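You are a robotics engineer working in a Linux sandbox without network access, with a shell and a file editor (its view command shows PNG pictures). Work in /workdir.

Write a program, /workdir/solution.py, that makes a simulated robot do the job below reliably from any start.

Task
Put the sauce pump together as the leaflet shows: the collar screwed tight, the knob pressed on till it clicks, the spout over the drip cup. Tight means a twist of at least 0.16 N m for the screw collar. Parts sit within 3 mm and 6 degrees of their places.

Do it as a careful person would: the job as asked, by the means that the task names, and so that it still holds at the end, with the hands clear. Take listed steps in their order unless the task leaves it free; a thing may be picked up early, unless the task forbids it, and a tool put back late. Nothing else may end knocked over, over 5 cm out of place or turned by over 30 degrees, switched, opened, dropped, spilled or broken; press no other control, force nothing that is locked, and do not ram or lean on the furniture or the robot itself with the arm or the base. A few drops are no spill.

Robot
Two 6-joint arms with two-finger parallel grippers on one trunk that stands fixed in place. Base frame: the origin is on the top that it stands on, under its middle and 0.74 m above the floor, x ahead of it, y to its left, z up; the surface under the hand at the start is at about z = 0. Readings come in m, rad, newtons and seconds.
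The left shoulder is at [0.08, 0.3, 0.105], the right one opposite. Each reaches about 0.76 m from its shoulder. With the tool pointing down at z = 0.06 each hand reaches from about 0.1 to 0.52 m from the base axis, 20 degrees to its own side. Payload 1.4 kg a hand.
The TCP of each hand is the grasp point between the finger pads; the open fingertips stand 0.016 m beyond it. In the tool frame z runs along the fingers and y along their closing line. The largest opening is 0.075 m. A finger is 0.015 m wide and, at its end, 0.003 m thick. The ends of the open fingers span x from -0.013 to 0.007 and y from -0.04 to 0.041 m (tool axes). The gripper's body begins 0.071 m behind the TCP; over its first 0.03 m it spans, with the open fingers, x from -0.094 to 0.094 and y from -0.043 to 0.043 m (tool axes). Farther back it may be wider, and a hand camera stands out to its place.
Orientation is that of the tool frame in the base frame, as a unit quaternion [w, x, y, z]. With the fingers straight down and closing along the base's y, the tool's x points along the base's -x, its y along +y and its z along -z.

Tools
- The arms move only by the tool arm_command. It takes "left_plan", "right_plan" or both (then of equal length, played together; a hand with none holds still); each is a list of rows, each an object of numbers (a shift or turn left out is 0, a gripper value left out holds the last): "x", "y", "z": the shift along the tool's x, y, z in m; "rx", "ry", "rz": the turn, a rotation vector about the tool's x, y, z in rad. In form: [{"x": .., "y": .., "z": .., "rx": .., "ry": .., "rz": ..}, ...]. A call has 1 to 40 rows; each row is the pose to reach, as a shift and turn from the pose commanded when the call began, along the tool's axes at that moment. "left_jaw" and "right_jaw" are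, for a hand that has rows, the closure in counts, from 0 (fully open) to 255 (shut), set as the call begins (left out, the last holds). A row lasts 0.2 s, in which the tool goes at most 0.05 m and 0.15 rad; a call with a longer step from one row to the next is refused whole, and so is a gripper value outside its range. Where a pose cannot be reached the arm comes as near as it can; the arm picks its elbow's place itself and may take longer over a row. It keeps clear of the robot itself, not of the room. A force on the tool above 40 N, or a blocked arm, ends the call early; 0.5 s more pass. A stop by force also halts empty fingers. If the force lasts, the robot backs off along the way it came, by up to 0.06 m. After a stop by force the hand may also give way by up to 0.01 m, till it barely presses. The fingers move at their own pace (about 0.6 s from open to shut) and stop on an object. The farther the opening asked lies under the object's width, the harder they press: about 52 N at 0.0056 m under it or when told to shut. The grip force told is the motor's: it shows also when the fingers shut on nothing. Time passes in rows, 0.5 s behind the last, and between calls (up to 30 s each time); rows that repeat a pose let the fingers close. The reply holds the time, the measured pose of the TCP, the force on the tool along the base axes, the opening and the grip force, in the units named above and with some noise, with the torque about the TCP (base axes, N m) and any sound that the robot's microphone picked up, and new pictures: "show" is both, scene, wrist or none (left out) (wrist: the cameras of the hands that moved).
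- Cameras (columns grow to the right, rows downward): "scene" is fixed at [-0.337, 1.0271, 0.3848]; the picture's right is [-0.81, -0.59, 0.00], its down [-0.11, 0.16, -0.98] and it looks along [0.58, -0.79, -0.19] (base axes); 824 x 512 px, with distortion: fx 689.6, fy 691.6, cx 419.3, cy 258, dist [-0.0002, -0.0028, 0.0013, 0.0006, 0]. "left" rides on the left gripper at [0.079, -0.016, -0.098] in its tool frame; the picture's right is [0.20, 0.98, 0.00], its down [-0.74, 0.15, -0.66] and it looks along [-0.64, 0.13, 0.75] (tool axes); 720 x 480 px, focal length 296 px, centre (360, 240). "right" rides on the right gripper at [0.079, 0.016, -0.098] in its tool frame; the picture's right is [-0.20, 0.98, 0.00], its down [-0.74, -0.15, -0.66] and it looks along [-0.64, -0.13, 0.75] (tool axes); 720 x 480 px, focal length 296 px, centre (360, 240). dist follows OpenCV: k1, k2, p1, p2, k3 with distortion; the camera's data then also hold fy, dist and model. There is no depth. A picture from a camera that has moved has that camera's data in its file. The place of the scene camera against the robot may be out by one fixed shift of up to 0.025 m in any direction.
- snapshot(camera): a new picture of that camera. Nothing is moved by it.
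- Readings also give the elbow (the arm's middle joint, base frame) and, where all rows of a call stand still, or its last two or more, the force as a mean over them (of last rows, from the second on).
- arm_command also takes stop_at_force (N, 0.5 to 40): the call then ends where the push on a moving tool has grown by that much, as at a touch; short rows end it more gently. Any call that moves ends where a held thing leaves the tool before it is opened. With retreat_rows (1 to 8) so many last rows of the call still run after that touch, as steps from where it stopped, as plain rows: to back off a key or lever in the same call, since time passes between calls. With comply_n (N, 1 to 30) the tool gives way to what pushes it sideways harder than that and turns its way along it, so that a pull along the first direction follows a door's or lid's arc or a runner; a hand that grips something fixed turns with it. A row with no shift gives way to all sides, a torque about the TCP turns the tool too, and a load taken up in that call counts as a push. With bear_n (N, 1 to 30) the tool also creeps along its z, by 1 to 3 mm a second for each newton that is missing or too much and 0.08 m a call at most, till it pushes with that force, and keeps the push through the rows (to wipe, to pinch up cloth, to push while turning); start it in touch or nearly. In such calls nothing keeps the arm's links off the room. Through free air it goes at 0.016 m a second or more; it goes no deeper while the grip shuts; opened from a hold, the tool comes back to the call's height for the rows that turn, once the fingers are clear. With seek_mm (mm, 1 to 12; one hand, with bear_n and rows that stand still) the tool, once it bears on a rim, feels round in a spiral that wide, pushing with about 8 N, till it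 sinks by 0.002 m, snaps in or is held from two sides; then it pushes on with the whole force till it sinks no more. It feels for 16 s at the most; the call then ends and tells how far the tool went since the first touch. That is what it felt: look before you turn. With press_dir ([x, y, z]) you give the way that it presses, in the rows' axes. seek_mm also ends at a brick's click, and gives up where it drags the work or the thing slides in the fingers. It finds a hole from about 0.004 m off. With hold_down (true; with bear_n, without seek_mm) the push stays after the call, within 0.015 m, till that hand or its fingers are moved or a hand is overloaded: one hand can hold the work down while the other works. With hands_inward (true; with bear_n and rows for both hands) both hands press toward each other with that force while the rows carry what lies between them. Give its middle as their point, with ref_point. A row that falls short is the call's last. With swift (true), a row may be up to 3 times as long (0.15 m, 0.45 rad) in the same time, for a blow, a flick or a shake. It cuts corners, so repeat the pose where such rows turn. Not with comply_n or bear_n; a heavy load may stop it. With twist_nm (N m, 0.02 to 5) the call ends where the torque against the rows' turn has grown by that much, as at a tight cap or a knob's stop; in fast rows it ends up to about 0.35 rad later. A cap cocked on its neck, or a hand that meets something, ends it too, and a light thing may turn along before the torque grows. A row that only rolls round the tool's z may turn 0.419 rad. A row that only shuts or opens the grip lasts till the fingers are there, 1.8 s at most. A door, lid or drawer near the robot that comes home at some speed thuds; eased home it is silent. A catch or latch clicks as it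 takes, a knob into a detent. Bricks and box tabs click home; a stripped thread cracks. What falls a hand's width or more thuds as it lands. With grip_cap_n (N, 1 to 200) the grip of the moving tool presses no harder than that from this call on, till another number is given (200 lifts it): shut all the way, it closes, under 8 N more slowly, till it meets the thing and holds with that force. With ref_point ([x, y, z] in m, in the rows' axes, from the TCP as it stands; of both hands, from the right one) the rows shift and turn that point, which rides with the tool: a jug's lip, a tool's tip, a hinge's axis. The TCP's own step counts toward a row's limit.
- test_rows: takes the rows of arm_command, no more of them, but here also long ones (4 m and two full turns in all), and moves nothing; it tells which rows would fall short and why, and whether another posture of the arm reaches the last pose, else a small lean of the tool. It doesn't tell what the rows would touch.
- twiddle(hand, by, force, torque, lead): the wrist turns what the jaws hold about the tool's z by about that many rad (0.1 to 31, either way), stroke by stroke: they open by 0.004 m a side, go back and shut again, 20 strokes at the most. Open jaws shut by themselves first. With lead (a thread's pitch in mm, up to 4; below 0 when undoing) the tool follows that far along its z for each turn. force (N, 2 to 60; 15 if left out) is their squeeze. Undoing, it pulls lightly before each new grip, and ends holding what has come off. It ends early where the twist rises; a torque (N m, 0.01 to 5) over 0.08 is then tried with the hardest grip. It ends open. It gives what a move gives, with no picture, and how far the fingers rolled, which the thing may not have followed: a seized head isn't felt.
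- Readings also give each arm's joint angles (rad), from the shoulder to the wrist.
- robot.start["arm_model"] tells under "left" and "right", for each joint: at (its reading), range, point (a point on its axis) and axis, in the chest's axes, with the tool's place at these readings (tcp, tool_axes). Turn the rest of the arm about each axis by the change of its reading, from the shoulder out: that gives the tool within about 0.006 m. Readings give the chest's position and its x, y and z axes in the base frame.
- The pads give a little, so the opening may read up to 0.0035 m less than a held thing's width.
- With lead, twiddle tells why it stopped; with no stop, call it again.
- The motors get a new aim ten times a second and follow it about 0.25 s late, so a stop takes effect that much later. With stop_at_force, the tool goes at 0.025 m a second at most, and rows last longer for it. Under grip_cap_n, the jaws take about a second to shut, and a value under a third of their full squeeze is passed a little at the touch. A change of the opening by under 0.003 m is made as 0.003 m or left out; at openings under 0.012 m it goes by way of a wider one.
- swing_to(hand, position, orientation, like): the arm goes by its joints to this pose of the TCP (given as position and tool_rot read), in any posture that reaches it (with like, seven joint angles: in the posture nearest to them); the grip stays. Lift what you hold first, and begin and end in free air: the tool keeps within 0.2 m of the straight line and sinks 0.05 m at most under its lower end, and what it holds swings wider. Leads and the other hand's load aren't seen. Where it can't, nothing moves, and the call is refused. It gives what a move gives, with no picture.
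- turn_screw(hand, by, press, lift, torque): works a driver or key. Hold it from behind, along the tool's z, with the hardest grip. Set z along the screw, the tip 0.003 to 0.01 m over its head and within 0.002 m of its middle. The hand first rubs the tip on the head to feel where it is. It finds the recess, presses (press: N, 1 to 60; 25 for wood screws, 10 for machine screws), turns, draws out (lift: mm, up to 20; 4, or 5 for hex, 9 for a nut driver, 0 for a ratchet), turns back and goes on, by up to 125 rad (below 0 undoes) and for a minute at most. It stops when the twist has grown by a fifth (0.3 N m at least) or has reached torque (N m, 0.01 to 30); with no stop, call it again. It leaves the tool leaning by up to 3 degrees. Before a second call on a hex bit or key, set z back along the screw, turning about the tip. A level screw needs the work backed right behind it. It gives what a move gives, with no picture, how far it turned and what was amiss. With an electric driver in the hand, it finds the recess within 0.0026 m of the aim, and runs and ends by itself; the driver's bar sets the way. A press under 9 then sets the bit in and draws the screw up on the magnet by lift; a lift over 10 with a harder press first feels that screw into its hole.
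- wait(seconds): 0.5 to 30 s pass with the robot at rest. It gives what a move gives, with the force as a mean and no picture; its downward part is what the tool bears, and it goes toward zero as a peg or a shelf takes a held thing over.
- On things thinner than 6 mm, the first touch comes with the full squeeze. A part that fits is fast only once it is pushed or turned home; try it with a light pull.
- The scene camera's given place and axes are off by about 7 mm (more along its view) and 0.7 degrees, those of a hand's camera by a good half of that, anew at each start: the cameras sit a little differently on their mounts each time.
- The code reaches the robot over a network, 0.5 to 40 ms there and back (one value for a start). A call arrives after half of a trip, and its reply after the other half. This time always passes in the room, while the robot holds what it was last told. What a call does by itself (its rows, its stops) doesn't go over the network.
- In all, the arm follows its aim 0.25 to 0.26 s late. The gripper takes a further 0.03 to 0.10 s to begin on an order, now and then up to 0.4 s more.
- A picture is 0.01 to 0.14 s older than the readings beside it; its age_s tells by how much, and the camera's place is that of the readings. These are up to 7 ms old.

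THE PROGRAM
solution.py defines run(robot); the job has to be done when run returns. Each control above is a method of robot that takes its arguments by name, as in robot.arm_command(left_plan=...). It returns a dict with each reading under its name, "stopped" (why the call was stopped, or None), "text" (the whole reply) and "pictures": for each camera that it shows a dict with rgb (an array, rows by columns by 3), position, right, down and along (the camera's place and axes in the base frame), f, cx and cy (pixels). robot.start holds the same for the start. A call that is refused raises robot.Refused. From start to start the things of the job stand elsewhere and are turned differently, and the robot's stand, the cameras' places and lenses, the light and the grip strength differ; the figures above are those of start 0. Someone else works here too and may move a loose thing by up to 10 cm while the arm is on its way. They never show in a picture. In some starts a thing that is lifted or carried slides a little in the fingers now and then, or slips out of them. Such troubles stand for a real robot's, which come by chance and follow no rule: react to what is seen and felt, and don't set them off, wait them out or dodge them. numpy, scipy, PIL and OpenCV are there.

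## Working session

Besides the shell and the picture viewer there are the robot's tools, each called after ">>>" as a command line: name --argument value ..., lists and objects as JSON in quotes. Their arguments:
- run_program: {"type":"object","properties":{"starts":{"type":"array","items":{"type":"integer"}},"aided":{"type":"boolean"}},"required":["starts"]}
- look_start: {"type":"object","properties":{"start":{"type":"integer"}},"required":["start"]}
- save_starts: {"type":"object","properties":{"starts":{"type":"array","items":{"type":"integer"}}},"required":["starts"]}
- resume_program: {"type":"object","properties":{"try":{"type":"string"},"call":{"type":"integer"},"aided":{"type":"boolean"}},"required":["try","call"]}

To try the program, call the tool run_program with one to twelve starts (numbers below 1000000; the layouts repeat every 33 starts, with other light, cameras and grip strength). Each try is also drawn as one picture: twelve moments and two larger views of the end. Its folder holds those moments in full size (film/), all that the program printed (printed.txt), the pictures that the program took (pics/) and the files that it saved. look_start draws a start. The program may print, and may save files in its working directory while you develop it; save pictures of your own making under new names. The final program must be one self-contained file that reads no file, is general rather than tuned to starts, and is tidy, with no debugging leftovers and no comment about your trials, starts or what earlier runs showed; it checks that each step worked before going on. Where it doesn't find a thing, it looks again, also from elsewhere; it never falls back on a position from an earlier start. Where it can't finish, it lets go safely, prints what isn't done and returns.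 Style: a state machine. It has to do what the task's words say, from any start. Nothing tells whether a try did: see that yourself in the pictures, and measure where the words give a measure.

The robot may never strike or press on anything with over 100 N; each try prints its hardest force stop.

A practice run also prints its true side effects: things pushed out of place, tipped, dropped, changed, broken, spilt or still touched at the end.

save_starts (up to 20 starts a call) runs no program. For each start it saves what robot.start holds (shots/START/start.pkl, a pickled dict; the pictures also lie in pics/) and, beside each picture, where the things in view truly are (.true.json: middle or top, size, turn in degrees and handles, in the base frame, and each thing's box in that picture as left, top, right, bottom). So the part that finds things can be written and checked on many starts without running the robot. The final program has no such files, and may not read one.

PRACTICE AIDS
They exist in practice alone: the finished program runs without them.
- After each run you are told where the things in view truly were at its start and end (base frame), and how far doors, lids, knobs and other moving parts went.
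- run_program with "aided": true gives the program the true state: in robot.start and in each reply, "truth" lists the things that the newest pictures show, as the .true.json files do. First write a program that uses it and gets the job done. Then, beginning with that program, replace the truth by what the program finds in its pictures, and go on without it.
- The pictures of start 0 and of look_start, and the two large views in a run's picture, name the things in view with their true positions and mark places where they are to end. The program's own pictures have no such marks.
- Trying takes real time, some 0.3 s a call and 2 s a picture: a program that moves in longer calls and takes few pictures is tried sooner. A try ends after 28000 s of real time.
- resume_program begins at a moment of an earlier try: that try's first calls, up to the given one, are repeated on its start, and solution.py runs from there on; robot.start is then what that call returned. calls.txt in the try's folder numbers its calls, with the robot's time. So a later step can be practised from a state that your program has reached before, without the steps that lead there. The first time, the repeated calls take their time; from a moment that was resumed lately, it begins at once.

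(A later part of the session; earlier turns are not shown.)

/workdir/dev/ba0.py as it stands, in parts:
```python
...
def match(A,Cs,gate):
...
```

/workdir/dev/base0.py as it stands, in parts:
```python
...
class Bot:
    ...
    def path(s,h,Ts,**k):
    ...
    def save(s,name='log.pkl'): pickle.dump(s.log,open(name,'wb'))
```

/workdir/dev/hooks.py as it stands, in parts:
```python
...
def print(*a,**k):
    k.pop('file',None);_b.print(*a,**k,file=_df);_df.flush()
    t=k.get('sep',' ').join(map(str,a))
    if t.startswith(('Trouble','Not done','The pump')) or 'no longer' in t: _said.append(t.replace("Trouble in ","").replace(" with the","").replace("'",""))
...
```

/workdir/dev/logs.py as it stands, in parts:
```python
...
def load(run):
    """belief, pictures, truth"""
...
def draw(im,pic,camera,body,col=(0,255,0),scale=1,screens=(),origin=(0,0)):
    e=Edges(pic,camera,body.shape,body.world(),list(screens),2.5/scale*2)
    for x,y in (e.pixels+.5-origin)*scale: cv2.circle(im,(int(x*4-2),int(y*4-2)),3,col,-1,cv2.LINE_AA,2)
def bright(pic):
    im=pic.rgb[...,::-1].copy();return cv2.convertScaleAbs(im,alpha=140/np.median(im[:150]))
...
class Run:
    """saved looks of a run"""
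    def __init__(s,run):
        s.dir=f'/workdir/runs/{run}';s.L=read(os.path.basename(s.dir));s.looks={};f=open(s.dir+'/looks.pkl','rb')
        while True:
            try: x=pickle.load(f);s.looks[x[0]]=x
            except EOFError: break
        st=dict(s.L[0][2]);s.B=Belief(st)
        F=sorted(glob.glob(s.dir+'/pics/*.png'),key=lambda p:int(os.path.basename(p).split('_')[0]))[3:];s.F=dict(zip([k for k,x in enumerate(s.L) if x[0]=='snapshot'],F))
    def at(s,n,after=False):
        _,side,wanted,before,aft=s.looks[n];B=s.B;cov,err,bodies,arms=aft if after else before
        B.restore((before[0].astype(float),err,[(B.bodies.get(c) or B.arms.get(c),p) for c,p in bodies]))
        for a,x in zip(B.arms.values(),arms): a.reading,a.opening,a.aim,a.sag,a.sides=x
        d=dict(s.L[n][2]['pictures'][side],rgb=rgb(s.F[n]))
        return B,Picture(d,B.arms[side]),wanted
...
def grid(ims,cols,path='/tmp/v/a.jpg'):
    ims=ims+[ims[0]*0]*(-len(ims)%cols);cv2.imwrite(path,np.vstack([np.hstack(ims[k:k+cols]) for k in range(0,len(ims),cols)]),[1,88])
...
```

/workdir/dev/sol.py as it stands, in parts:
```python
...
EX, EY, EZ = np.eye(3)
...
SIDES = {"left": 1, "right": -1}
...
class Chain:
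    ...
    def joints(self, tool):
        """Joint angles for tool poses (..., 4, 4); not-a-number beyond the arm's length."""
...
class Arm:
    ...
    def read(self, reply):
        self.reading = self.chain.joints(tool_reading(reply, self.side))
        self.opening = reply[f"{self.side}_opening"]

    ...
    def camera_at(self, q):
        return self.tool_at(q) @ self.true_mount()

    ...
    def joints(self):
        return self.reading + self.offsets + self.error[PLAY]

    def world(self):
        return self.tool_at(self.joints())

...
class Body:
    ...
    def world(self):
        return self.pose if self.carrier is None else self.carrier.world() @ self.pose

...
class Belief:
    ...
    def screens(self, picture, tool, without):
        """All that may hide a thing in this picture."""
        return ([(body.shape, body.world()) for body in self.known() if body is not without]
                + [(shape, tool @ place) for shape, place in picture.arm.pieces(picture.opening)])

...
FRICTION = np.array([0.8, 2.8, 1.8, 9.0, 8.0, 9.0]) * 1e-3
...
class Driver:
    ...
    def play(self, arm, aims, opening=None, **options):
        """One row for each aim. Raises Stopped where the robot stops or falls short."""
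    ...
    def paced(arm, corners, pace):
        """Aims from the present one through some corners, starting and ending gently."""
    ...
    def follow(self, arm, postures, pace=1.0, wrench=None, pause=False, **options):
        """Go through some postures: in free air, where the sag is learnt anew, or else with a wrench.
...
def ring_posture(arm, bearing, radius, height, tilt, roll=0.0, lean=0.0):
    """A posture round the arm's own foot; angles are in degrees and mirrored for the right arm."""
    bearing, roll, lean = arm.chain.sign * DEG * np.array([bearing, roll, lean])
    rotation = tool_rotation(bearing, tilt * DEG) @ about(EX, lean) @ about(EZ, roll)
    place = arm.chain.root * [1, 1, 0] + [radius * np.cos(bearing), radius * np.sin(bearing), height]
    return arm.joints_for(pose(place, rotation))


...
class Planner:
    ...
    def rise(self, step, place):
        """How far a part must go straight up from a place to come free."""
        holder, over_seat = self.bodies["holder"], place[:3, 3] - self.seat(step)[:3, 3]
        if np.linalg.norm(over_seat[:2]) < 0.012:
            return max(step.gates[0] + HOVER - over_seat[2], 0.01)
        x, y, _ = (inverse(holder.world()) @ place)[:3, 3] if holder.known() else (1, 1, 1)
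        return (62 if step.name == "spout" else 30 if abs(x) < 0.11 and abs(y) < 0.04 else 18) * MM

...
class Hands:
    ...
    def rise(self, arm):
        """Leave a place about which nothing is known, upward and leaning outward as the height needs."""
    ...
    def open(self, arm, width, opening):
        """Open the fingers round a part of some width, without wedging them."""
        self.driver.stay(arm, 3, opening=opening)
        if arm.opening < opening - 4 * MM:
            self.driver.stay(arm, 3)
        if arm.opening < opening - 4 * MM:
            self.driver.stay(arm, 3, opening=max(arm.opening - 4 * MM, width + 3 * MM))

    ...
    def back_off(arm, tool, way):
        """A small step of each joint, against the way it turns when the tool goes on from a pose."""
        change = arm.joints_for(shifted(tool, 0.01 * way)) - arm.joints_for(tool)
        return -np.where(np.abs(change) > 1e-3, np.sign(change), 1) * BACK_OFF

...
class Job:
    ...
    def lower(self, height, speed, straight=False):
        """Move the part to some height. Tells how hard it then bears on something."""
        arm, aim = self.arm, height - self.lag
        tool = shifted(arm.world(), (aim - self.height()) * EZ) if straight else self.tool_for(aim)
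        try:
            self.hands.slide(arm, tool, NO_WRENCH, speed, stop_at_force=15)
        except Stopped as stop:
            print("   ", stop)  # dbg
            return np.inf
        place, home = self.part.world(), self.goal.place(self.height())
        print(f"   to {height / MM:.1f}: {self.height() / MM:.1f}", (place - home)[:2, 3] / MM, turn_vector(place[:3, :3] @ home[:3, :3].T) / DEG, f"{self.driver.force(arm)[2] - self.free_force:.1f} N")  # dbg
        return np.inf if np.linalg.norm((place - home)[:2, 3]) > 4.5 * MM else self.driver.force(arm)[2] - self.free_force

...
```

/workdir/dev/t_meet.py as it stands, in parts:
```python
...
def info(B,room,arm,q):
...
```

View /tmp/v/a.jpg

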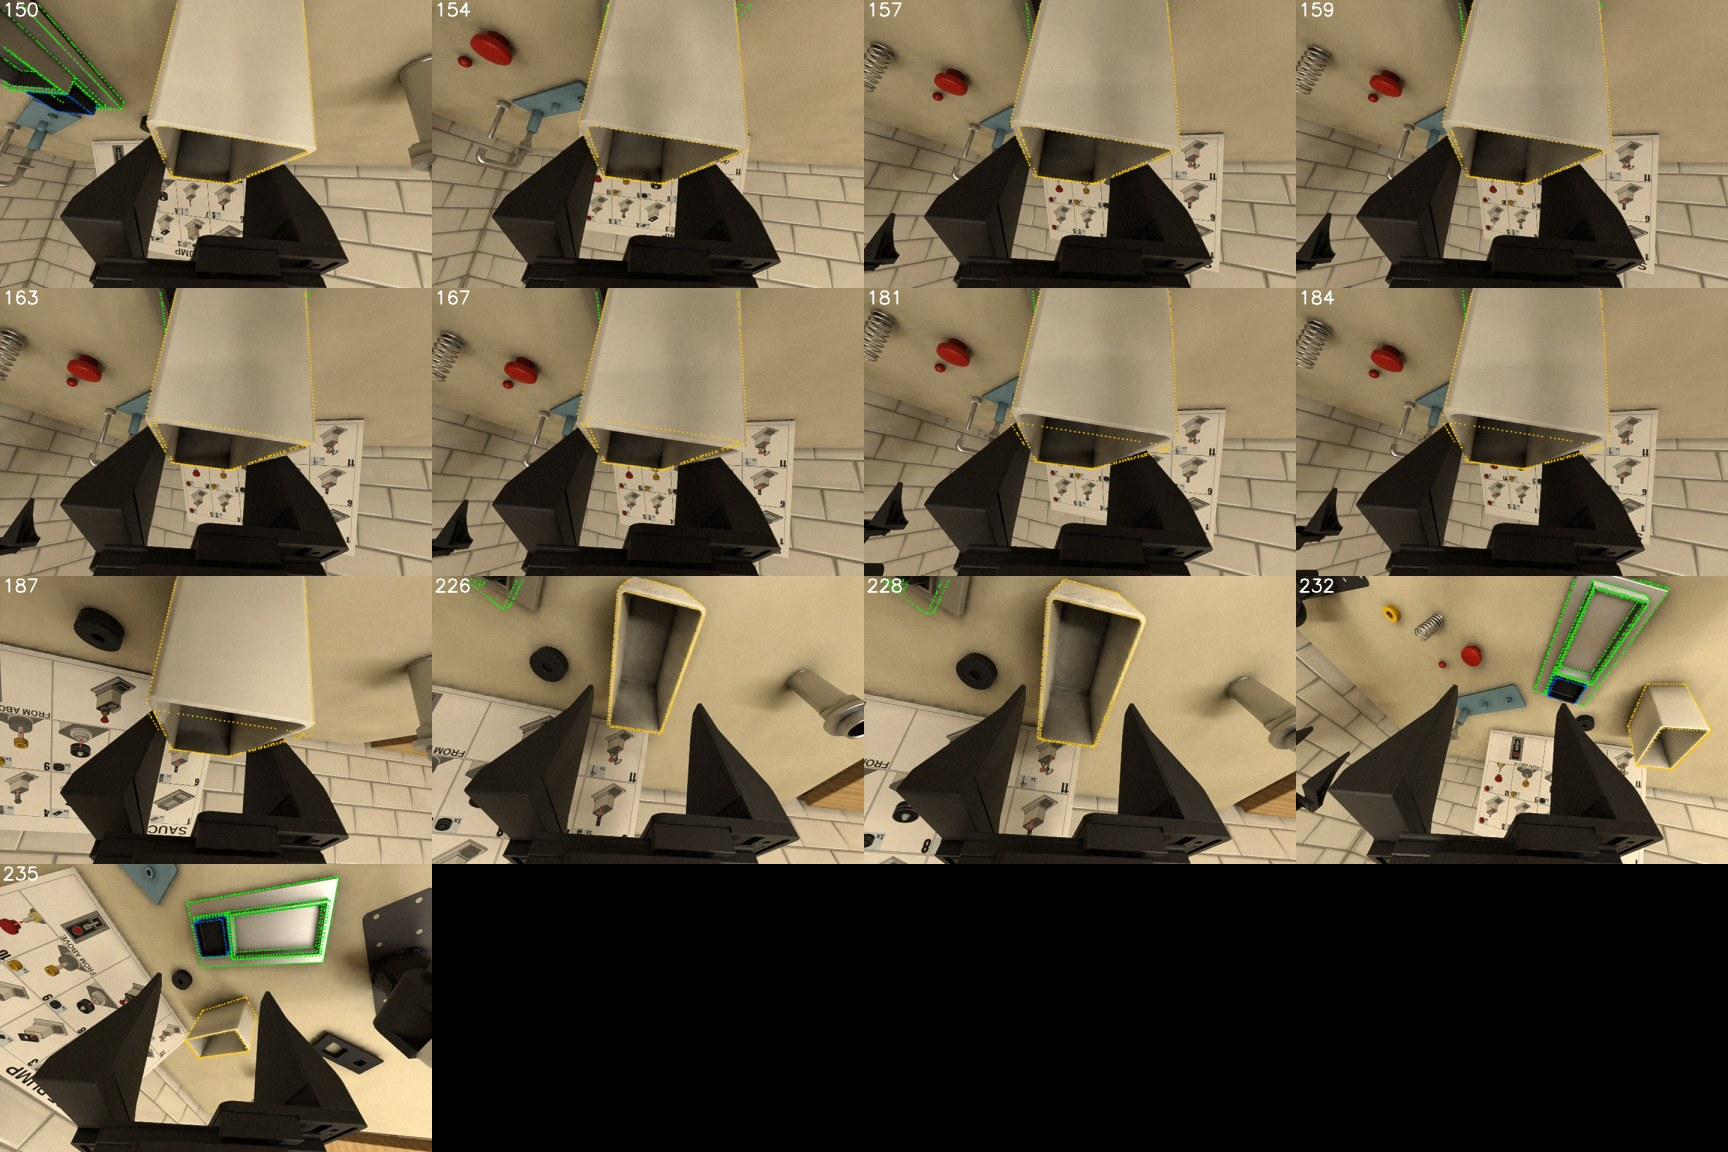

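```bash
cd /workdir/dev; cat > t_vis.py <<'E'
import glob,re,numpy as np,sys,collections
for part in sys.argv[2:]:
  for f in sorted(glob.glob('/workdir/runs/%s_start*/dbg.txt'%sys.argv[1])):
    L=open(f).read().split('\n');name=None;k=0
    for k,l in enumerate(L):
        m=re.match(r'  (\w+) (left|right) cost (\S+) tilt (\d+) relay (\w+)',l)
        if m: name=m[1];info=m
        if l.endswith(' insert') and name==part and info[5]=='False':
            j=k+1;n=0;first=None;prev=''
            while j<len(L) and L[j].startswith('  '):
                if L[j].startswith('   to') and prev.startswith('   align'): n+=1;first=first or prev
                prev=L[j];j+=1
            if first: print(f.split('/')[-2].replace('_start',':'),part,info[2][0],info[4],'n',n,'OK ' if not L[j].startswith('Trouble') else 'BAD',re.sub(r'.*\] \S+ ','',first)[:85]);break
E
python t_vis.py '02[5689]' jar lid
```

```text
025:48 jar l 15 n 1 OK  jar0.43/340 bas0.49/84 hol0.47/374 lid0.55/297 hold 0.41/0.42
025:49 jar l 22 n 1 OK  jar0.43/302 bas0.57/29 hol0.49/411 lid0.71/315 bal0.39/17 hold 0.42/0.42
025:50 jar l 15 n 1 OK  jar0.43/334 bas0.57/110 hol0.54/199 lid0.53/254 plu0.59/138 bal0.45/38 hold 0.41/0.43
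025:51 jar l 45 n 1 OK  jar0.64/149 bas0.72/46 hol0.44/190 lid0.60/342 hold 0.56/0.57
025:53 jar l 30 n 1 OK  jar0.57/290 bas0.78/55 hol0.43/117 bar0.48/317 hold 0.54/0.54
025:54 jar l 8 n 1 OK  jar0.45/368 bas0.40/261 hol0.41/442 lid0.42/454 plu0.42/47 hold 0.42/0.44
025:55 jar r 15 n 1 OK  jar0.54/322 bas0.43/100 lid0.62/398 col0.64/38 kno0.41/83 hold 0.51/0.52
026:56 jar l 15 n 1 OK  jar0.41/302 bas0.41/37 plu0.53/159 spr0.39/30 col0.43/77 hold 0.38/0.38
026:57 jar l 30 n 1 OK  jar0.56/269 bas0.44/232 lid0.56/26 spr0.22/101 hold 0.52/0.52
026:59 jar l 8 n 1 OK  jar0.44/277 bas0.34/319 hold 0.41/0.41
026:60 jar l 15 n 1 OK  jar0.26/279 lid0.53/160 bal0.50/36 hold 0.25/0.25
026:61 jar r 8 n 1 OK  jar0.57/360 bas0.40/161 col0.53/60 hold 0.54/0.55
026:62 jar l 15 n 1 OK  jar0.42/361 bas0.51/101 hol0.52/434 hold 0.40/0.41
026:63 jar r 23 n 1 OK  jar0.44/298 bas0.17/27 hol0.50/270 hold 0.41/0.41
026:64 jar l 23 n 1 OK  jar0.45/294 bas0.63/74 hol0.49/277 spr0.26/79 hold 0.41/0.43
028:72 jar l 15 n 1 OK  jar0.44/365 bas0.48/166 hol0.50/101 bar0.41/343 bal0.58/24 hold 0.42/0.42
028:80 jar l 8 n 1 OK  jar0.51/284 bas0.50/386 cup0.39/61 bal0.36/34 hold 0.46/0.48
028:87 jar l 15 n 1 OK  jar0.43/315 bas0.57/34 hol0.48/388 lid0.48/504 plu0.50/40 hold 0.41/0.41
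028:92 jar l 7 n 1 OK  jar0.45/280 bas0.39/312 hold 0.43/0.43
028:93 jar l 0 n 1 OK  jar0.31/303 kno0.43/30 hold 0.29/0.32
028:94 jar r 15 n 1 OK  jar0.49/330 bas0.33/142 col0.43/41 hold 0.46/0.49
028:96 jar r 23 n 1 OK  jar0.51/295 bas0.46/37 hol0.50/303 hold 0.47/0.48
029:100 jar l 15 n 1 OK  jar0.41/326 bas0.55/66 hol0.51/248 lid0.56/390 col0.47/55 bal0.48/9 hold 0.38/0.38
029:101 jar l 8 n 1 OK  jar0.48/334 bas0.48/163 hol0.49/431 lid0.47/233 hold 0.45/0.45
029:103 jar l 8 n 1 OK  jar0.61/352 bas0.31/264 bar0.57/125 hold 0.58/0.58
029:104 jar r 38 n 1 OK  jar0.63/237 bas0.42/154 lid0.57/181 bar0.56/239 hold 0.59/0.59
029:110 jar r 15 n 1 OK  jar0.39/326 bas0.61/31 bar0.44/9 hold 0.36/0.37
029:111 jar l 30 n 1 BAD jar0.51/310 bas0.06/23 hold 0.48/0.48
029:125 jar l 7 n 1 OK  jar0.42/308 bas0.38/331 hold 0.40/0.40
025:48 lid l 7 n 1 OK  lid0.55/382 bas0.38/198 hol0.41/402 jar0.67/113 spr0.28/30 hold 0.67/0.67
025:49 lid l 15 n 1 OK  lid0.47/381 bas0.55/44 jar0.68/98 bal0.63/39 hold 0.59/0.79
025:50 lid l 8 n 1 OK  lid0.33/389 bas0.49/219 hol0.43/288 jar0.65/95 plu0.54/129 bal0.47/38 hold 0.48/0.48
025:51 lid r 15 n 1 OK  lid0.45/377 bas0.55/82 jar0.68/97 kno0.45/88 rin0.43/93 hold 0.57/0.57
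025:53 lid l 22 n 4 OK  lid0.56/362 bas0.78/64 hol0.39/421 bar0.52/276 hold 0.73/0.77
025:54 lid l 15 n 1 OK  lid0.45/352 bas0.59/106 hol0.43/454 jar0.64/117 plu0.56/101 hold 0.55/0.55
025:55 lid r 8 n 1 OK  lid0.68/394 bas0.45/122 jar0.49/95 col0.51/87 kno0.41/64 hold 0.82/0.82
026:56 lid r 23 n 1 OK  lid0.16/361 bas0.68/72 jar0.54/85 plu0.56/119 col0.58/149 bal0.43/36 hold 0.68/0.70
026:57 lid l 8 n 2 OK  lid0.49/389 bas0.46/179 jar0.67/115 spr0.29/129 rin0.39/51 hold 0.62/0.63
026:59 lid r 38 n 1 OK  lid0.43/339 bas0.36/30 jar0.49/95 hold 0.50/0.50
026:60 lid l 7 n 2 OK  lid0.48/408 bas0.61/117 hol0.33/108 jar0.57/87 bal0.50/42 hold 0.61/0.61
026:62 lid l 22 n 2 OK  lid0.41/371 bas0.66/64 hol0.47/375 jar0.63/124 hold 0.53/0.53
026:63 lid r 15 n 4 OK  lid0.30/357 bas0.30/105 jar0.59/109 plu0.57/126 hold 0.42/0.43
026:64 lid l 8 n 1 OK  lid0.31/389 bas0.42/198 jar0.66/101 plu0.14/59 spr0.45/100 kno0.39/30 hold 0.46/0.46
028:72 lid l 23 n 1 OK  lid0.48/381 bas0.61/103 hol0.49/40 jar0.60/122 bar0.42/357 hold 0.58/0.58
028:80 lid l 15 n 1 OK  lid0.52/346 bas0.53/138 jar0.66/125 bal0.44/38 hold 0.64/0.64
028:87 lid l 15 n 1 OK  lid0.43/383 bas0.63/67 hol0.46/375 jar0.71/84 plu0.64/103 hold 0.56/0.56
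028:92 lid r 37 n 8 BAD lid0.39/317 bas0.58/40 jar0.39/131 hold 0.43/0.43
028:93 lid l 7 n 1 OK  lid0.60/388 bas0.62/143 hol0.28/126 jar0.64/94 bal0.53/44 hold 0.73/0.74
028:94 lid r 15 n 2 OK  lid0.46/314 bas0.67/66 hold 0.61/0.61
028:96 lid r 8 n 1 OK  lid0.55/377 bas0.37/251 jar0.62/98 plu0.66/156 hold 0.67/0.67
029:100 lid r 30 n 8 BAD lid0.63/342 bas0.61/36 hol0.45/372 jar0.51/87 col0.61/141 hold 0.72/0.73
029:101 lid l 23 n 2 OK  lid0.32/408 bas0.71/61 hol0.43/285 jar0.56/97 hold 0.42/0.42
029:103 lid l 7 n 8 BAD lid0.48/379 bas0.35/259 jar0.53/130 bar0.58/196 hold 0.67/0.67
029:104 lid r 23 n 4 OK  lid0.31/412 bas0.70/55 jar0.62/92 spr0.35/93 hold 0.43/0.43
029:110 lid l 38 n 1 OK  lid0.52/324 bas0.36/49 jar0.52/116 hold 0.62/0.62
029:125 lid r 37 n 1 OK  lid0.40/321 bas0.66/38 jar0.47/126 hold 0.47/0.47
```

```bash
cd /workdir/runs; grep -n "def lid_shape" -A14 ../dev/src/c_models.py; for s in 029_start100 029_start103; do awk '/  lid .* cost/{f=1} /lid is in place/{f=0} f' $s/dbg.txt | sed 's/hol0[^ ]* //; s/col0[^ ]* //; s/bar0[^ ]* //' | grep -v "^   to 1[0-9]" | cut -c1-105 | awk 'NR<=34 || /Trouble|examined|seated|cost|held/'; done
```

```text
31:def lid_shape():
32-    shape = Shape()
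33-    shape.box(58, 120, 8, 14)
34-    shape.box(49.7, 111.5, 0, 8, edges="low side")
35-    shape.box(34.8, 34.8, 0, 14, y=22, sign=-1, edges="low high")
36-    shape.box(17.7, 17.7, 0, 14, y=-34, sign=-1, edges="low high")
37-    return shape.done()
38-
39-
40-def barrel_shape():
41-    shape = Shape()
42-    shape.cylinder(15.6, 0, 76, blunt=(1, 0), edges="low side")
43-    shape.box(33, 33, 76, 86, edges="low side")
44-    shape.cylinder(24, 86, 92)
45-    shape.cylinder(15.5, 92, 104)
  lid right cost 2.3 tilt 30 relay False
199 #142 approach
   align [ 0.73  0.89 -0.05] 0.4 lid0.60/419 col0.64/158
211 #151 grasp
   at grip [-0.48 -2.27 -0.32] lid0.66/375 col0.61/155
   shut at [-0.48 -2.27 -0.32]
   opening 57.2 of 58.0 34.7
216 #154 lift
   held [-0.11 -4.26 -1.61 -0.48  0.05  0.23] lid0.69/339 hold 0.77/0.77
218 #156 carry
224 #159 insert
   align [0.13 0.06 1.  ] 0.4 lid0.63/342 bas0.61/36 jar0.51/87 hold 0.72/0.73
   to 9.5: 9.7 [0.46 0.22] [-0.06 -0.41 -0.08] 1.8 N
   to 5.7: 7.1 [1.57 1.43] [ 0.08 -0.74 -0.06] 2.4 N
   to 3.1: 5.7 [5.69 2.73] [ 0.51 -1.8  -0.43] 4.2 N
   align [-0.19 -0.36 -0.88] 0.8 lid0.62/348 bas0.70/35 jar0.49/85 hold 0.72/0.72
   to 9.5: 10.8 [0.45 0.46] [ 0.43 -0.18  0.65] 0.0 N
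   to 6.8: 8.5 [0.94 0.88] [ 0.55 -0.29  0.67] -0.1 N
   to 4.5: 7.4 [1.81 1.86] [ 0.55 -0.4   0.67] -0.7 N
   to 3.4: 6.8 [1.98 1.72] [ 0.48 -0.55  0.53] 0.2 N
   align [ 0.18  0.14 -0.76] 0.5 lid0.62/345 bas0.66/37 jar0.47/88 hold 0.70/0.70
   to 9.5: 9.5 [0.2 0.2] [-0.11 -0.07  0.49] 0.1 N
   to 5.5: 7.6 [1.81 1.55] [ 0.32 -0.52  0.37] 1.3 N
   to 3.6: 6.4 [4.02 1.68] [ 0.43 -1.25  0.16] 1.4 N
   to 2.5: 5.7 [6.71 2.72] [ 0.59 -2.19 -0.17] 3.1 N
   align [-0.28 -0.06 -0.45] 0.3 lid0.61/353 bas0.62/32 jar0.52/84 hold 0.68/0.69
   to 9.5: 9.9 [-0.18 -0.12] [ 0.14 -0.21  0.11] 0.6 N
   to 5.9: 7.7 [ 0.16 -0.37] [ 0.19 -0.33  0.  ] 3.7 N
   to 3.7: 6.5 [ 0.53 -0.56] [ 0.35 -0.54 -0.08] 5.9 N
   align [ 0.06 -1.59 -0.1 ] 0.9 lid0.64/347 bas0.47/30 jar0.50/89 hold 0.75/0.75
   align [-0.35  0.53 -0.21] 0.2 lid0.64/349 bas0.66/25 jar0.49/88 hold 0.75/0.75
   to 9.5: 10.3 [-0.07  1.04] [ 0.14 -0.04  0.02] -0.3 N
   to 6.3: 7.7 [1.25 1.52] [ 0.32 -0.39 -0.04] 0.8 N
   to 3.7: 7.2 [1.61 1.71] [ 0.47 -0.6  -0.12] 4.5 N
Trouble in 'insert' with the lid: it does not go in
   examined 0.72/0.72 [-0.17 -0.02 -0.03 -0.19  0.55  0.13]
   seated [-0.13  0.68  0.14 -0.05  0.31 -0.02] bas0.68/38 jar0.41/34 lid0.57/384 
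  lid left cost 4.7 tilt 7 relay True
197 #141 approach
   align [ 0.6  -1.05 -0.45] 0.4 bas0.69/11 lid0.65/446 col0.63/125
204 #147 grasp
   at grip [ 0.73 -0.07  1.31] lid0.46/400 col0.75/12
   shut at [ 0.73 -0.07  1.31]
   opening 57.1 of 58.0 39.1
208 #150 lift
   held [ 0.14  0.63  1.58 -0.51 -0.61  0.18] lid0.52/333 hold 0.69/0.69
210 #152 carry
217 #155 insert
   align [-0.51  0.14  1.01] 0.3 lid0.33/332 hold 0.44/0.44
   to 1.5: 0.8 [-0.26  0.3 ] [ 0.22 -0.1   0.3 ] -0.2 N
   seen 0.8 lid0.33/331 bar0.49/30
    stopped in row 8 (left hand): the force on the tool changed by as much as was asked; the commanded po
224 #160 release
230 #164 check
230 #165 choose
  lid left cost 1.3 tilt 7 relay False
230 #165 approach
   align [-0.38  0.42  0.85] 0.3 lid0.68/421 bar0.59/109
240 #172 grasp
   at grip [ 0.14 -0.64  0.81] lid0.67/422 bar0.58/139
   shut at [ 0.14 -0.64  0.81]
   opening 57.1 of 58.0 39.5
245 #175 lift
   held [-0.01 -0.75  1.24 -0.28  0.06 -0.07] lid0.65/371 hold 0.85/0.85
246 #177 carry
252 #181 insert
   align [ 0.9 -0.   1. ] 0.2 lid0.48/380 bas0.39/249 jar0.52/131 hold 0.62/0.62
   align [-0.09 -0.26 -0.97] 0.2 lid0.48/379 bas0.35/259 jar0.53/130 hold 0.67/0.67
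   to 9.5: 9.5 [ 0.12 -0.41] [-0.25  0.04  0.14] 0.0 N
   to 5.5: 8.0 [ 0.35 -0.1 ] [-0.37 -0.06  0.11] 6.6 N
   to 4.0: 7.5 [0.95 1.64] [-0.07 -0.45  0.23] 9.9 N
Trouble in 'insert' with the lid: it does not go in
   examined 0.76/0.76 [-0.32 -0.   -0.03 -0.01  1.21  0.01]
Trouble in 'insert' with the lid: it does not go in
   examined 0.76/0.77 [-0.12 -0.01 -0.01  0.15  0.29 -0.02]
  lid left cost 1.1 tilt 7 relay False
   held [-0.02  0.09  0.93  0.38 -0.1   0.12] lid0.62/379 hold 0.76/0.76
Trouble in 'insert' with the lid: it seems to have slid in the fingers
   examined 0.33/0.76 [-0.82 -0.01  0.22  0.12  3.84 -0.03]
   seated [-0.57 -0.33  0.05 -0.29 -0.07  0.21] bas0.48/170 jar0.71/43 lid0.54/419 
```

```bash
cd /workdir/dev; export OMP_NUM_THREADS=1; awk '/252 #181 insert/{f=1} /lid is in place/{f=0} f' ../runs/029_start103/dbg.txt | sed 's/hol0[^ ]* //; s/col0[^ ]* //; s/bar0[^ ]* //' | cut -c1-100 | awk '/^   to/{l=$0;next} {if(l)print l;l="";print}' | head -75; cat > x2.py <<'E'
from logs import *
ims=[]
for run,n0 in (('029_start103',181),('029_start100',159)):
    R=Run(run);ns=[n for n in sorted(R.looks) if n>n0][:2];n=ns[-1] if run.endswith('3') else ns[0]
    B,pic,w=R.at(n,True);cam=pic.arm.camera_at(pic.arm.joints());im=cv2.resize(bright(pic),None,fx=2,fy=2,interpolation=cv2.INTER_CUBIC)
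    for x in ('base','jar','lid'):
        b=B.bodies[x];draw(im,pic,cam,b,{'base':(255,100,0),'jar':(0,200,255),'lid':(0,255,0)}[x],2,B.screens(pic,pic.arm.world(),b))
    ims.append(im[:800,250:1250])
grid(ims,2)
E
python x2.py
```

```text
252 #181 insert
   align [ 0.9 -0.   1. ] 0.2 lid0.48/380 bas0.39/249 jar0.52/131 hold 0.62/0.62
   align [-0.09 -0.26 -0.97] 0.2 lid0.48/379 bas0.35/259 jar0.53/130 hold 0.67/0.67
   to 17.0: 19.0 [0.15 2.42] [ 0.05 -0.59  0.21] -2.9 N
   align [-0.88 -0.53  0.42] 0.2 lid0.48/379 bas0.33/283 jar0.60/105 hold 0.66/0.66
   align [0.2  0.42 0.12] 0.4 lid0.51/380 bas0.32/271 jar0.61/106 hold 0.66/0.66
   to 17.0: 18.4 [0.54 4.48] [ 0.26 -0.81  0.04] -2.0 N
   align [-1.05 -0.71  0.61] 0.4 lid0.51/382 bas0.47/243 jar0.59/103 hold 0.65/0.65
   align [ 0.72 -0.2  -1.46] 0.3 lid0.49/382 bas0.40/265 jar0.57/104 hold 0.62/0.62
   align [-0.27  0.73  1.57] 0.2 lid0.50/381 bas0.44/274 jar0.59/102 hold 0.64/0.64
   to 17.0: 17.9 [-0.05  0.7 ] [-0.58 -0.74  0.08] -0.0 N
   align [ 0.59 -0.91 -0.61] 0.3 lid0.51/382 bas0.43/288 jar0.65/100 hold 0.67/0.67
   align [-0.2  -0.44  0.36] 0.2 lid0.48/382 bas0.41/305 jar0.59/101 hold 0.67/0.67
   to 17.0: 18.2 [-1.37 -1.57] [-0.73  0.33  0.12] -3.0 N
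   align [-0.46  0.35  1.15] 0.7 lid0.53/382 bas0.45/306 jar0.62/100 hold 0.69/0.69
   to 17.0: 16.4 [1.01 0.67] [-1.22 -0.92 -0.03] -2.6 N
   align [ 0.84 -0.25 -0.82] 0.3 lid0.52/381 bas0.38/267 jar0.58/105 hold 0.65/0.65
   align [0.08 0.06 0.57] 0.3 lid0.53/381 bas0.44/277 jar0.60/104 hold 0.67/0.67
   to 17.0: 17.2 [-2.02 -2.54] [-1.45 -0.15  0.27] -2.4 N
   align [-0.56 -0.98  0.57] 0.3 lid0.51/383 bas0.45/258 jar0.58/106 hold 0.64/0.64
   align [-0.27 -0.23 -0.36] 0.3 lid0.47/383 bas0.45/246 jar0.57/104 hold 0.61/0.61
   to 17.0: 17.2 [1.66 1.52] [-0.28 -0.43  0.41] -2.8 N
   align [ 0.9   0.04 -0.33] 0.8 lid0.46/382 bas0.45/322 jar0.62/104 hold 0.64/0.64
   align [ 0.05 -0.22 -0.25] 0.1 lid0.42/381 bas0.43/310 jar0.65/96 hold 0.62/0.62
   to 17.0: 18.9 [-0.82  1.1 ] [-0.37 -0.42 -0.03] -3.2 N
Trouble in 'insert' with the lid: it does not go in
357 #240 take_up
   examined 0.76/0.76 [-0.32 -0.   -0.03 -0.01  1.21  0.01]
367 #251 resume
367 #251 carry
370 #254 insert
   align [0.23 0.34 0.85] 0.3 lid0.44/367 bas0.48/240 jar0.62/106 hold 0.58/0.59
   to 17.0: 18.2 [-0.99  2.07] [ 0.39 -0.64  0.08] -3.4 N
   align [-0.69 -0.35  0.15] 0.5 lid0.49/367 bas0.45/258 jar0.66/105 hold 0.63/0.63
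   align [ 0.1  -0.48 -0.02] 0.2 lid0.44/366 bas0.49/231 jar0.64/108 hold 0.57/0.57
   to 17.0: 16.1 [-0.54  0.86] [-0.5  -1.27  0.04] -3.2 N
   align [-1.07  0.1   0.18] 0.4 lid0.45/367 bas0.47/247 jar0.64/105 hold 0.59/0.59
   align [ 1.03 -0.14 -0.87] 0.3 lid0.45/367 bas0.46/224 jar0.64/101 hold 0.58/0.58
   align [-0.14  0.49  0.03] 0.4 lid0.45/368 bas0.45/221 jar0.64/111 hold 0.58/0.58
   to 17.0: 18.3 [-0.8   1.83] [-0.12 -1.01  0.53] -2.2 N
   align [0.19 0.04 0.23] 0.2 lid0.47/367 bas0.42/261 jar0.66/102 hold 0.61/0.61
   to 17.0: 18.1 [-0.63 -2.27] [-0.88 -0.26  0.31] -0.9 N
   align [ 0.46 -0.61  0.5 ] 0.3 lid0.45/366 bas0.45/253 jar0.68/103 hold 0.60/0.60
   align [-0.99  0.37  0.97] 0.5 lid0.46/366 bas0.42/256 jar0.66/104 hold 0.61/0.61
   align [ 0.55 -1.53 -0.14] 0.3 lid0.46/369 bas0.47/243 jar0.67/103 hold 0.60/0.61
   align [ 0.55 -0.14 -0.89] 0.1 lid0.45/368 bas0.39/253 jar0.67/104 hold 0.59/0.59
   to 17.0: 17.6 [-0.85  1.46] [-0.01 -0.44  0.4 ] -3.1 N
   align [ 0.74  0.71 -0.61] 0.2 lid0.46/367 bas0.46/206 jar0.63/111 hold 0.59/0.59
   align [-0.21 -0.25  0.99] 0.2 lid0.49/368 bas0.45/226 jar0.65/107 hold 0.64/0.64
   to 17.0: 17.0 [-0.98  1.25] [-0.2  -0.23  0.3 ] -0.5 N
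   align [ 0.36 -0.66  0.07] 0.5 lid0.45/369 bas0.37/183 jar0.61/114 hold 0.58/0.58
   align [-0.07  0.34  0.04] 0.2 lid0.47/365 bas0.50/183 jar0.62/115 hold 0.61/0.62
   to 17.0: 16.0 [-1.3   1.57] [-0.37 -0.58 -0.06] -3.3 N
   align [-0.    0.58 -0.61] 0.5 lid0.45/367 bas0.43/280 jar0.69/105 hold 0.62/0.62
   to 17.0: 18.3 [-0.76  0.93] [-0.21 -0.24 -0.02] -2.0 N
Trouble in 'insert' with the lid: it does not go in
474 #313 take_up
   examined 0.76/0.77 [-0.12 -0.01 -0.01  0.15  0.29 -0.02]
484 #324 resume
484 #324 carry
488 #327 insert
   align [1.25 0.35 1.76] 0.2 lid0.60/369 hold 0.75/0.75
   align [-0.99 -0.42 -1.16] 0.1 lid0.65/370 hold 0.80/0.80
   align [-0.24  0.37  0.26] 0.1 lid0.63/370 hold 0.78/0.79
   to -2.8: 0.2 [-0.28 -0.02] [ 0.03 -0.05 -0.07] 11.6 N
   seen 0.3 lid0.64/370
   to -3.7: 0.2 [-0.28  0.17] [-0.02 -0.01  0.04] 12.2 N
503 #337 release
508 #340 check
508 #341 choose
  lid left cost 1.1 tilt 7 relay False
508 #341 approach
   align [-1.44  0.13 -1.87] 0.1 lid0.65/420 col0.70/40
   align [-0.8   0.74  1.41] 0.3 lid0.64/425 col0.68/42
515 #349 grasp
```

View /tmp/v/a.jpg

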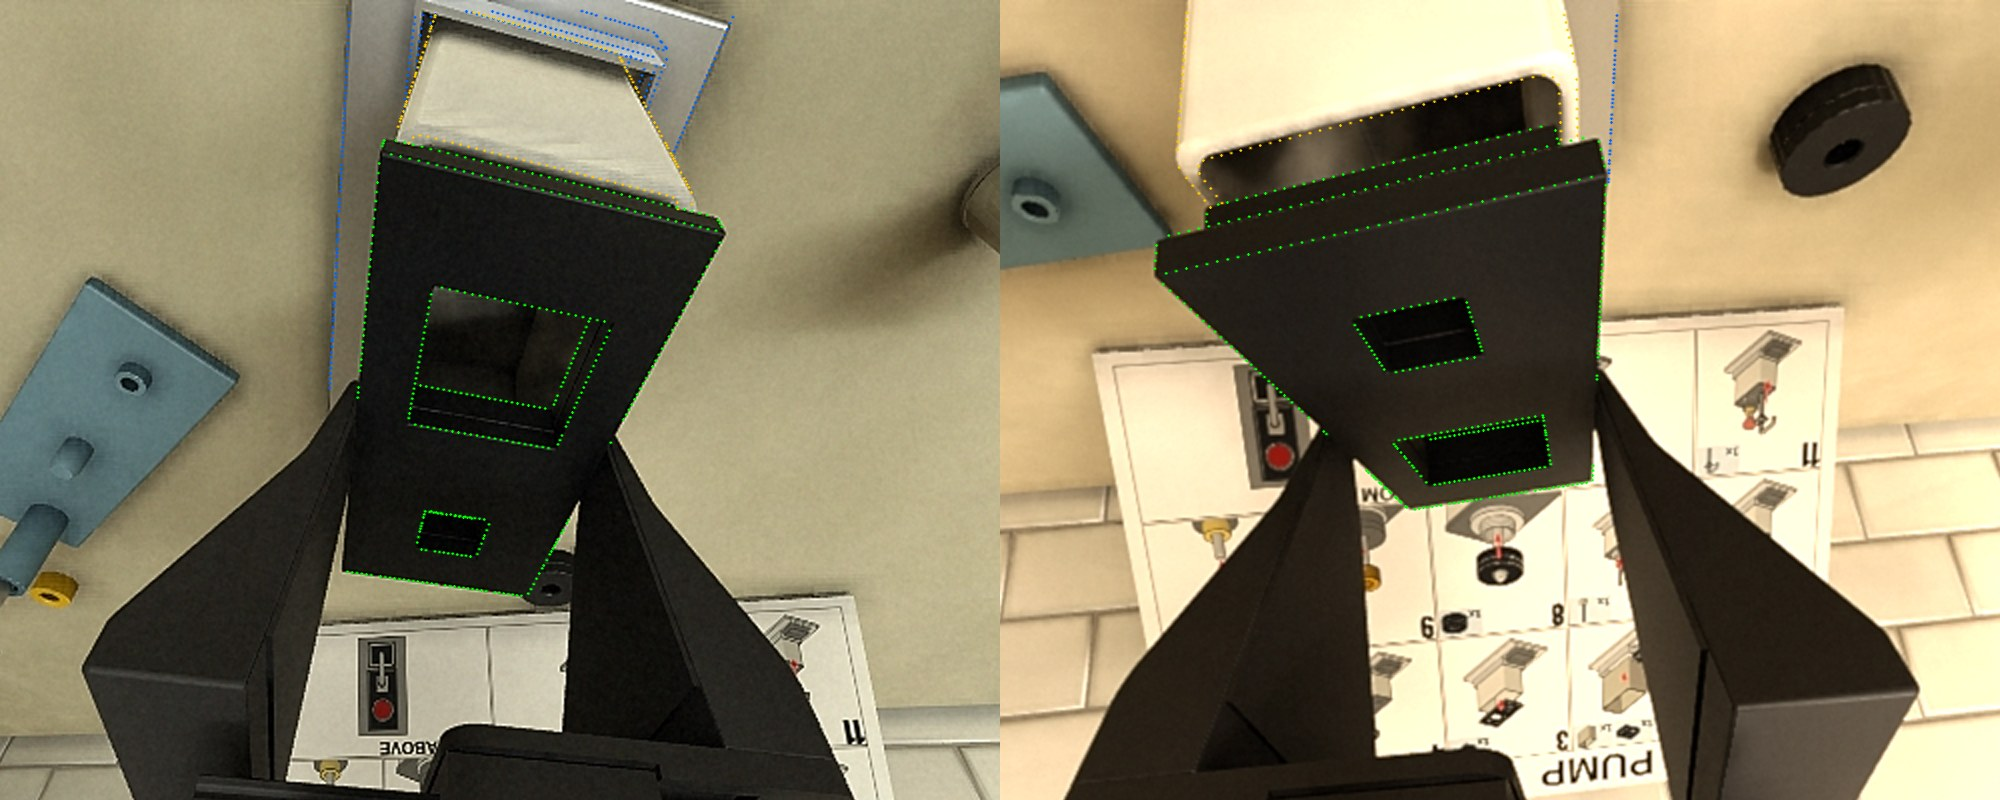

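```bash
cd /workdir; sed -n '178,190p' runs/029_start103/calls.txt | cut -c1-90; sed -n '158,164p' runs/029_start100/calls.txt | cut -c1-90; cp solution.py dev/solution_029.py; cat > solution.py <<'E'
import numpy as np
def run(robot):
    T={}
    for cam in ("left","right","scene"):
        for t in robot.snapshot(camera=cam).get("truth") or []: T[t["name"].split()[-1]]=t
    for n in ("base","jar","lid","barrel"):
        if n in T: print(n,T[n]["centre"],T[n]["yaw"],T[n]["tilt"])
E
awk '/  barrel .* cost/{f=1} /barrel is in place/{f=0} f' runs/029_start110/dbg.txt | sed 's/hol0[^ ]* //; s/col0[^ ]* //' | cut -c1-110 | awk 'NR<=44 || /Trouble|examined|seated|cost|held/'
```

```text
178 247.4 s test_rows
179 249.9 s arm_command
180 252.4 s arm_command
181 252.4 s snapshot
182 255.1 s arm_command
183 255.1 s snapshot
184 257.8 s arm_command
185 257.8 s snapshot
186 260.5 s arm_command
187 263.2 s arm_command
188 265.1 s arm_command
189 267.2 s arm_command
190 269.4 s arm_command
158 223.8 s arm_command
159 223.8 s snapshot
160 224.4 s test_rows
161 226.8 s arm_command
162 226.8 s snapshot
163 230.0 s arm_command
164 232.7 s arm_command
  barrel right cost 1.7 tilt 30 relay False
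398 #285 approach
   align [ 0.5  -0.62  1.83] 0.6 bas0.54/28 jar0.70/27 bar0.45/353
410 #293 grasp
   at grip [1.03 0.26 2.97] bar0.48/394
   at grip [-0.51 -0.83 -3.87] bar0.45/392
   shut at [-0.54  0.51  3.86]
   opening 46.3 of 48.0 53.3
418 #299 lift
   held [ 0.42 -0.29  4.58 -0.29 -0.36 -0.09] bar0.51/352 hold 0.47/0.47
420 #301 carry
425 #304 insert
   align [ 2.53  3.73 -0.02] 1.1 bar0.43/361 jar0.74/10 lid0.39/212 hold 0.40/0.40
   align [ 0.7   0.07 -0.39] 0.5 bar0.44/359 jar0.70/14 lid0.41/219 hold 0.41/0.41
   to 87.5: 87.6 [ 0.51 -0.17] [-0.12 -0.39  0.21] -0.4 N
   to 83.6: 84.4 [ 0.72 -0.01] [-0.11 -0.4   0.21] -0.7 N
   to 80.4: 81.4 [0.39 0.02] [ 0.05 -0.5   0.25] -0.4 N
   seen 80.9 bar0.42/354 jar0.73/20 lid0.32/271
   to 76.9: 77.7 [0.59 0.39] [ 0.11 -0.32  0.22] -0.7 N
   to 16.0: 16.7 [ 0.66 -0.22] [ 0.12 -0.11 -0.11] -1.6 N
   to 14.0: 15.2 [ 0.32 -0.85] [-0.16  0.11 -0.32] -1.8 N
   to 11.5: 13.1 [ 0.81 -0.4 ] [ 0.    0.04 -0.32] -1.6 N
   to 9.1: 10.3 [ 1.19 -0.19] [ 0.02  0.04 -0.33] -2.1 N
   to 6.3: 9.2 [2.14 1.3 ] [ 0.36 -0.24 -0.29] 1.7 N
   to 5.5: 9.2 [2.92 1.83] [ 0.58 -0.43 -0.36] -0.7 N
   to 19.0: 22.2 [3.33 2.55] [ 0.9 -0.6 -0.3] -5.4 N
   to 16.0: 17.0 [-0.15  0.56] [ 0.33 -0.07 -0.  ] -1.7 N
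   to 14.0: 14.4 [-0.97 -0.6 ] [-0.02  0.06  0.2 ] -4.5 N
   to 11.5: 10.9 [-1.08 -0.75] [0.15 0.24 0.36] -2.1 N
   to 6.9: 9.2 [0.89 0.7 ] [ 0.43 -0.31  0.52] 3.0 N
   to 5.5: 8.4 [1.8  0.99] [ 0.37 -0.48  0.52] 2.2 N
   to 5.5: 8.4 [2.  0.9] [ 0.37 -0.48  0.52] 3.7 N
   to 19.0: 20.2 [2.57 1.7 ] [ 0.53 -0.66  0.63] -5.5 N
   to 16.0: 16.5 [-1.22 -0.55] [0.09 0.16 0.08] -4.1 N
   to 14.0: 15.9 [ 0.74 -1.13] [-0.02 -0.2  -0.01] -4.6 N
   to 11.5: 9.9 [ 0.79 -1.77] [-0.11  0.01  0.11] -0.2 N
   to 5.9: 8.5 [ 1.6  -1.54] [ 0.28 -0.36  0.06] 6.0 N
   to 5.5: 8.6 [ 1.78 -1.4 ] [ 0.31 -0.46  0.05] 5.9 N
   to 19.0: 20.3 [ 2.71 -1.5 ] [ 0.23 -0.75  0.25] -4.2 N
   to 16.0: 15.0 [-0.11  0.09] [ 0.01  0.06 -0.15] -2.0 N
   to 14.0: 14.5 [-0.06  0.48] [0.11 0.08 0.21] -5.2 N
   to 11.5: 14.4 [-0.05  0.66] [0.09 0.07 0.32] -1.9 N
   to 10.4: 12.0 [-0.34  0.66] [0.09 0.06 0.32] -1.9 N
   to 8.0: 11.0 [-0.42  0.96] [0.09 0.06 0.32] -2.2 N
Trouble in 'insert' with the barrel: it does not go in
   examined 0.48/0.48 [ 0.03 -0.05 -0.08  0.13 -0.99 -0.02]
Trouble in 'insert' with the barrel: it does not go in
   examined 0.46/0.47 [ 0.78 -0.11 -0.08 -0.27 -0.37  1.7 ]
  barrel right cost 1.7 tilt 30 relay False
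   held [-1.09 -1.19  1.7  -0.41  0.4  -0.71] bar0.43/364 hold 0.42/0.42
   seated [-0.35 -0.43 -0.19 -0.04 -0.34 -0.  ] bas0.25/15 jar0.70/82 lid0.43/297 bar0.37/212 
```

```bash
cd /workdir/dev; export OMP_NUM_THREADS=1; cat > t_al.py <<'E'
from logs import *
rows=[]
for d in sorted(glob.glob('/workdir/runs/02[89]_start*')):
    run=os.path.basename(d);L=read(run);f=open(d+'/looks.pkl','rb');looks={}
    while True:
        try: x=pickle.load(f);looks[x[0]]=(x[1],x[3][3][list(SIDES).index(x[1])])
        except EOFError: break
    for n in sorted(looks):
        if n+2 in looks and looks[n][0]==looks[n+2][0] and L[n+1][0]=='arm_command' and 'stop_at_force' not in L[n+1][1]:
            (r0,_,a0,s0,d0),(r1,_,a1,s1,d1)=looks[n][1],looks[n+2][1]
            if np.abs(a1-a0).max()<.03 and (d0==d1).all(): rows.append(np.r_[a1-a0,r1-r0,d0,a0-r0,r0,int(run[9:]),n,len(L[n+1][1][looks[n][0]+'_plan'])])
X=np.array(rows);np.save('al.npy',X);print(X.shape)
for j in range(6):
    da,dr,s=X[:,j]*1e3,X[:,6+j]*1e3,X[:,12+j]
    print(j,'std da %.1f dr %.1f slope %.2f resid %.1f'%(da.std(),dr.std(),(da@dr)/(da@da),(dr-da).std()),end=' | ')
    for lo,hi in ((-30,-4),(-4,-2),(-2,-.7),(-.7,.7),(.7,2),(2,4),(4,30)):
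        m=(da*s>lo)&(da*s<=hi)
        if m.sum()>2: print('%.1f>%.1f(%.1f)'%((da*s)[m].mean(),(dr*s)[m].mean(),(dr-da)[m].std()),end=' ')
    print()
E
python t_al.py
```

```text
(641, 33)
0 std da 3.9 dr 5.4 slope 1.19 resid 2.8 | -6.5>-7.5(2.8) -2.9>-4.2(2.9) -1.3>-1.8(2.8) -0.1>0.3(2.2) 1.3>2.1(2.7) 2.9>3.3(2.3) 6.1>7.1(3.1) 
1 std da 5.8 dr 7.9 slope 1.22 resid 3.8 | -7.6>-9.5(4.1) -2.9>-3.6(3.3) -1.4>-2.0(3.1) -0.1>0.0(4.2) 1.4>2.0(3.8) 2.9>3.1(3.5) 7.5>9.4(3.8) 
2 std da 7.5 dr 10.8 slope 1.25 resid 5.6 | -8.6>-10.3(5.5) -3.0>-4.6(5.1) -1.4>-0.8(4.1) 0.0>-0.6(5.2) 1.4>2.6(4.4) 3.0>4.2(4.9) 8.8>11.6(5.9) 
3 std da 7.1 dr 9.9 slope 1.19 resid 5.1 | -9.0>-10.7(4.8) -3.0>-4.0(4.7) -1.2>-1.7(5.7) -0.0>0.1(4.9) 1.3>2.4(3.7) 3.0>4.1(4.4) 8.0>10.3(5.2) 
4 std da 5.5 dr 7.5 slope 1.19 resid 3.7 | -7.0>-8.8(4.0) -2.9>-3.2(3.1) -1.3>-2.0(3.2) -0.0>-0.4(3.1) 1.4>1.5(3.7) 3.0>3.4(3.8) 8.1>9.6(3.5) 
5 std da 7.0 dr 9.4 slope 1.22 resid 4.1 | -8.5>-11.0(4.4) -3.0>-4.5(3.9) -1.4>-1.6(3.4) -0.0>-0.7(3.4) 1.4>2.5(3.6) 3.0>4.9(3.5) 9.1>10.7(4.3) 
```

>>> resume_program --try "029_start103" --call 185 --aided true

```text
start 103: the program ran to its end; ended at 258 s after 3 calls; force stops 0; side effects: pu lid is still touched; picture: runs/030_start103/film.png
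truly, at the start (base frame, m): pump base middle [0.245, 0.05, 0.019], turned 68.0 degrees; sauce jar middle [0.427, 0.396, 0.05], turned -84.0 degrees; drip cup middle [0.237, 0.379, 0.01], turned -164.0 degrees; pump lid middle [0.352, 0.247, 0.007], turned -76.0 degrees; pump barrel middle [0.235, 0.247, 0.052], turned 133.0 degrees; valve ball middle [0.147, -0.277, 0.008], turned -123.0 degrees; pump spring middle [0.417, -0.112, 0.031], turned -20.0 degrees; pump plunger middle [0.496, -0.206, 0.043], turned -87.0 degrees; portion ring middle [0.428, -0.281, 0.007], turned 47.0 degrees; pump spout middle [0.327, -0.241, 0.077], turned -54.0 degrees; screw collar middle [0.453, 0.068, 0.009], turned -71.0 degrees; pump knob middle [0.422, -0.354, 0.014], turned 148.0 degrees; drying holder middle [0.3, -0.169, 0.029], turned -56.0 degrees; leaflet middle [0.599, 0.059, 0.133], turned -90.0 degrees
truly, at the end (base frame, m): pump base middle [0.245, 0.05, 0.019], turned 68.0 degrees; sauce jar middle [0.217, 0.061, 0.063], turned -111.0 degrees; pump lid middle [0.216, 0.06, 0.121], turned 68.0 degrees; pump barrel middle [0.235, 0.247, 0.052], turned 133.0 degrees; valve ball middle [0.147, -0.277, 0.008], turned -123.0 degrees; pump plunger middle [0.496, -0.206, 0.043], turned -87.0 degrees; portion ring middle [0.428, -0.281, 0.007], turned 47.0 degrees; pump spout middle [0.327, -0.241, 0.077], turned -54.0 degrees; screw collar middle [0.453, 0.068, 0.009], turned -71.0 degrees; pump knob middle [0.422, -0.354, 0.014], turned 148.0 degrees; drying holder middle [0.3, -0.169, 0.029], turned -56.0 degrees; leaflet middle [0.599, 0.059, 0.133], turned -90.0 degrees
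base [0.245, 0.05, 0.019] 68.0 0
jar [0.217, 0.061, 0.063] -111.0 0
lid [0.216, 0.06, 0.121] 68.0 1
barrel [0.235, 0.247, 0.052] 133.0 0
```

```bash
cd /workdir/dev; python - <<'E'
s=open('sol.py').read()
s=s[:s.rindex('def run(robot):')]+'''
def run(robot):
    np.set_printoptions(precision=1,suppress=True,linewidth=170)
    H=Hands(robot);D=H.driver;arm=H.belief.arms["left"];H.rise(arm);rng=np.random.default_rng(0)
    for ring in ((-10,0.25,0.27,28,0),(20,0.36,0.26,32,30)):
        q=ring_posture(arm,*ring);D.follow(arm,[q]);tool=arm.world();bo=H.back_off(arm,tool,-EZ);sides=-np.sign(bo);a0=arm.aim.copy()
        for name,scale,parts,rest in (("A",1,(.5,),3),("B",1,(.4,.66,.83,.93,.98),2),("C",1,(.25,.45,.6,.72,.82,.9,.95,.98),2),("D",1,(.5,),8),("E",1.6,(.35,.6,.76,.87,.94,.98),2),("F",1,np.arange(1,12)/12,2)):
            out=[]
            for k in range(7):
                a=a0+rng.normal(size=6)*.004;b=a+scale*bo-2*sides*FRICTION
                D.play(arm,D.paced(arm,[b],1.)+[b]*2+[b+(a-b)*p for p in parts]+[a]*rest)
                out.append((arm.reading-arm.aim)*sides*1e3)
            print(name,"mean",np.mean(out,0),"std",np.std(out,0,ddof=1))
'''
open('../solution.py','w').write(s)
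E
```

```text
(no output)
```

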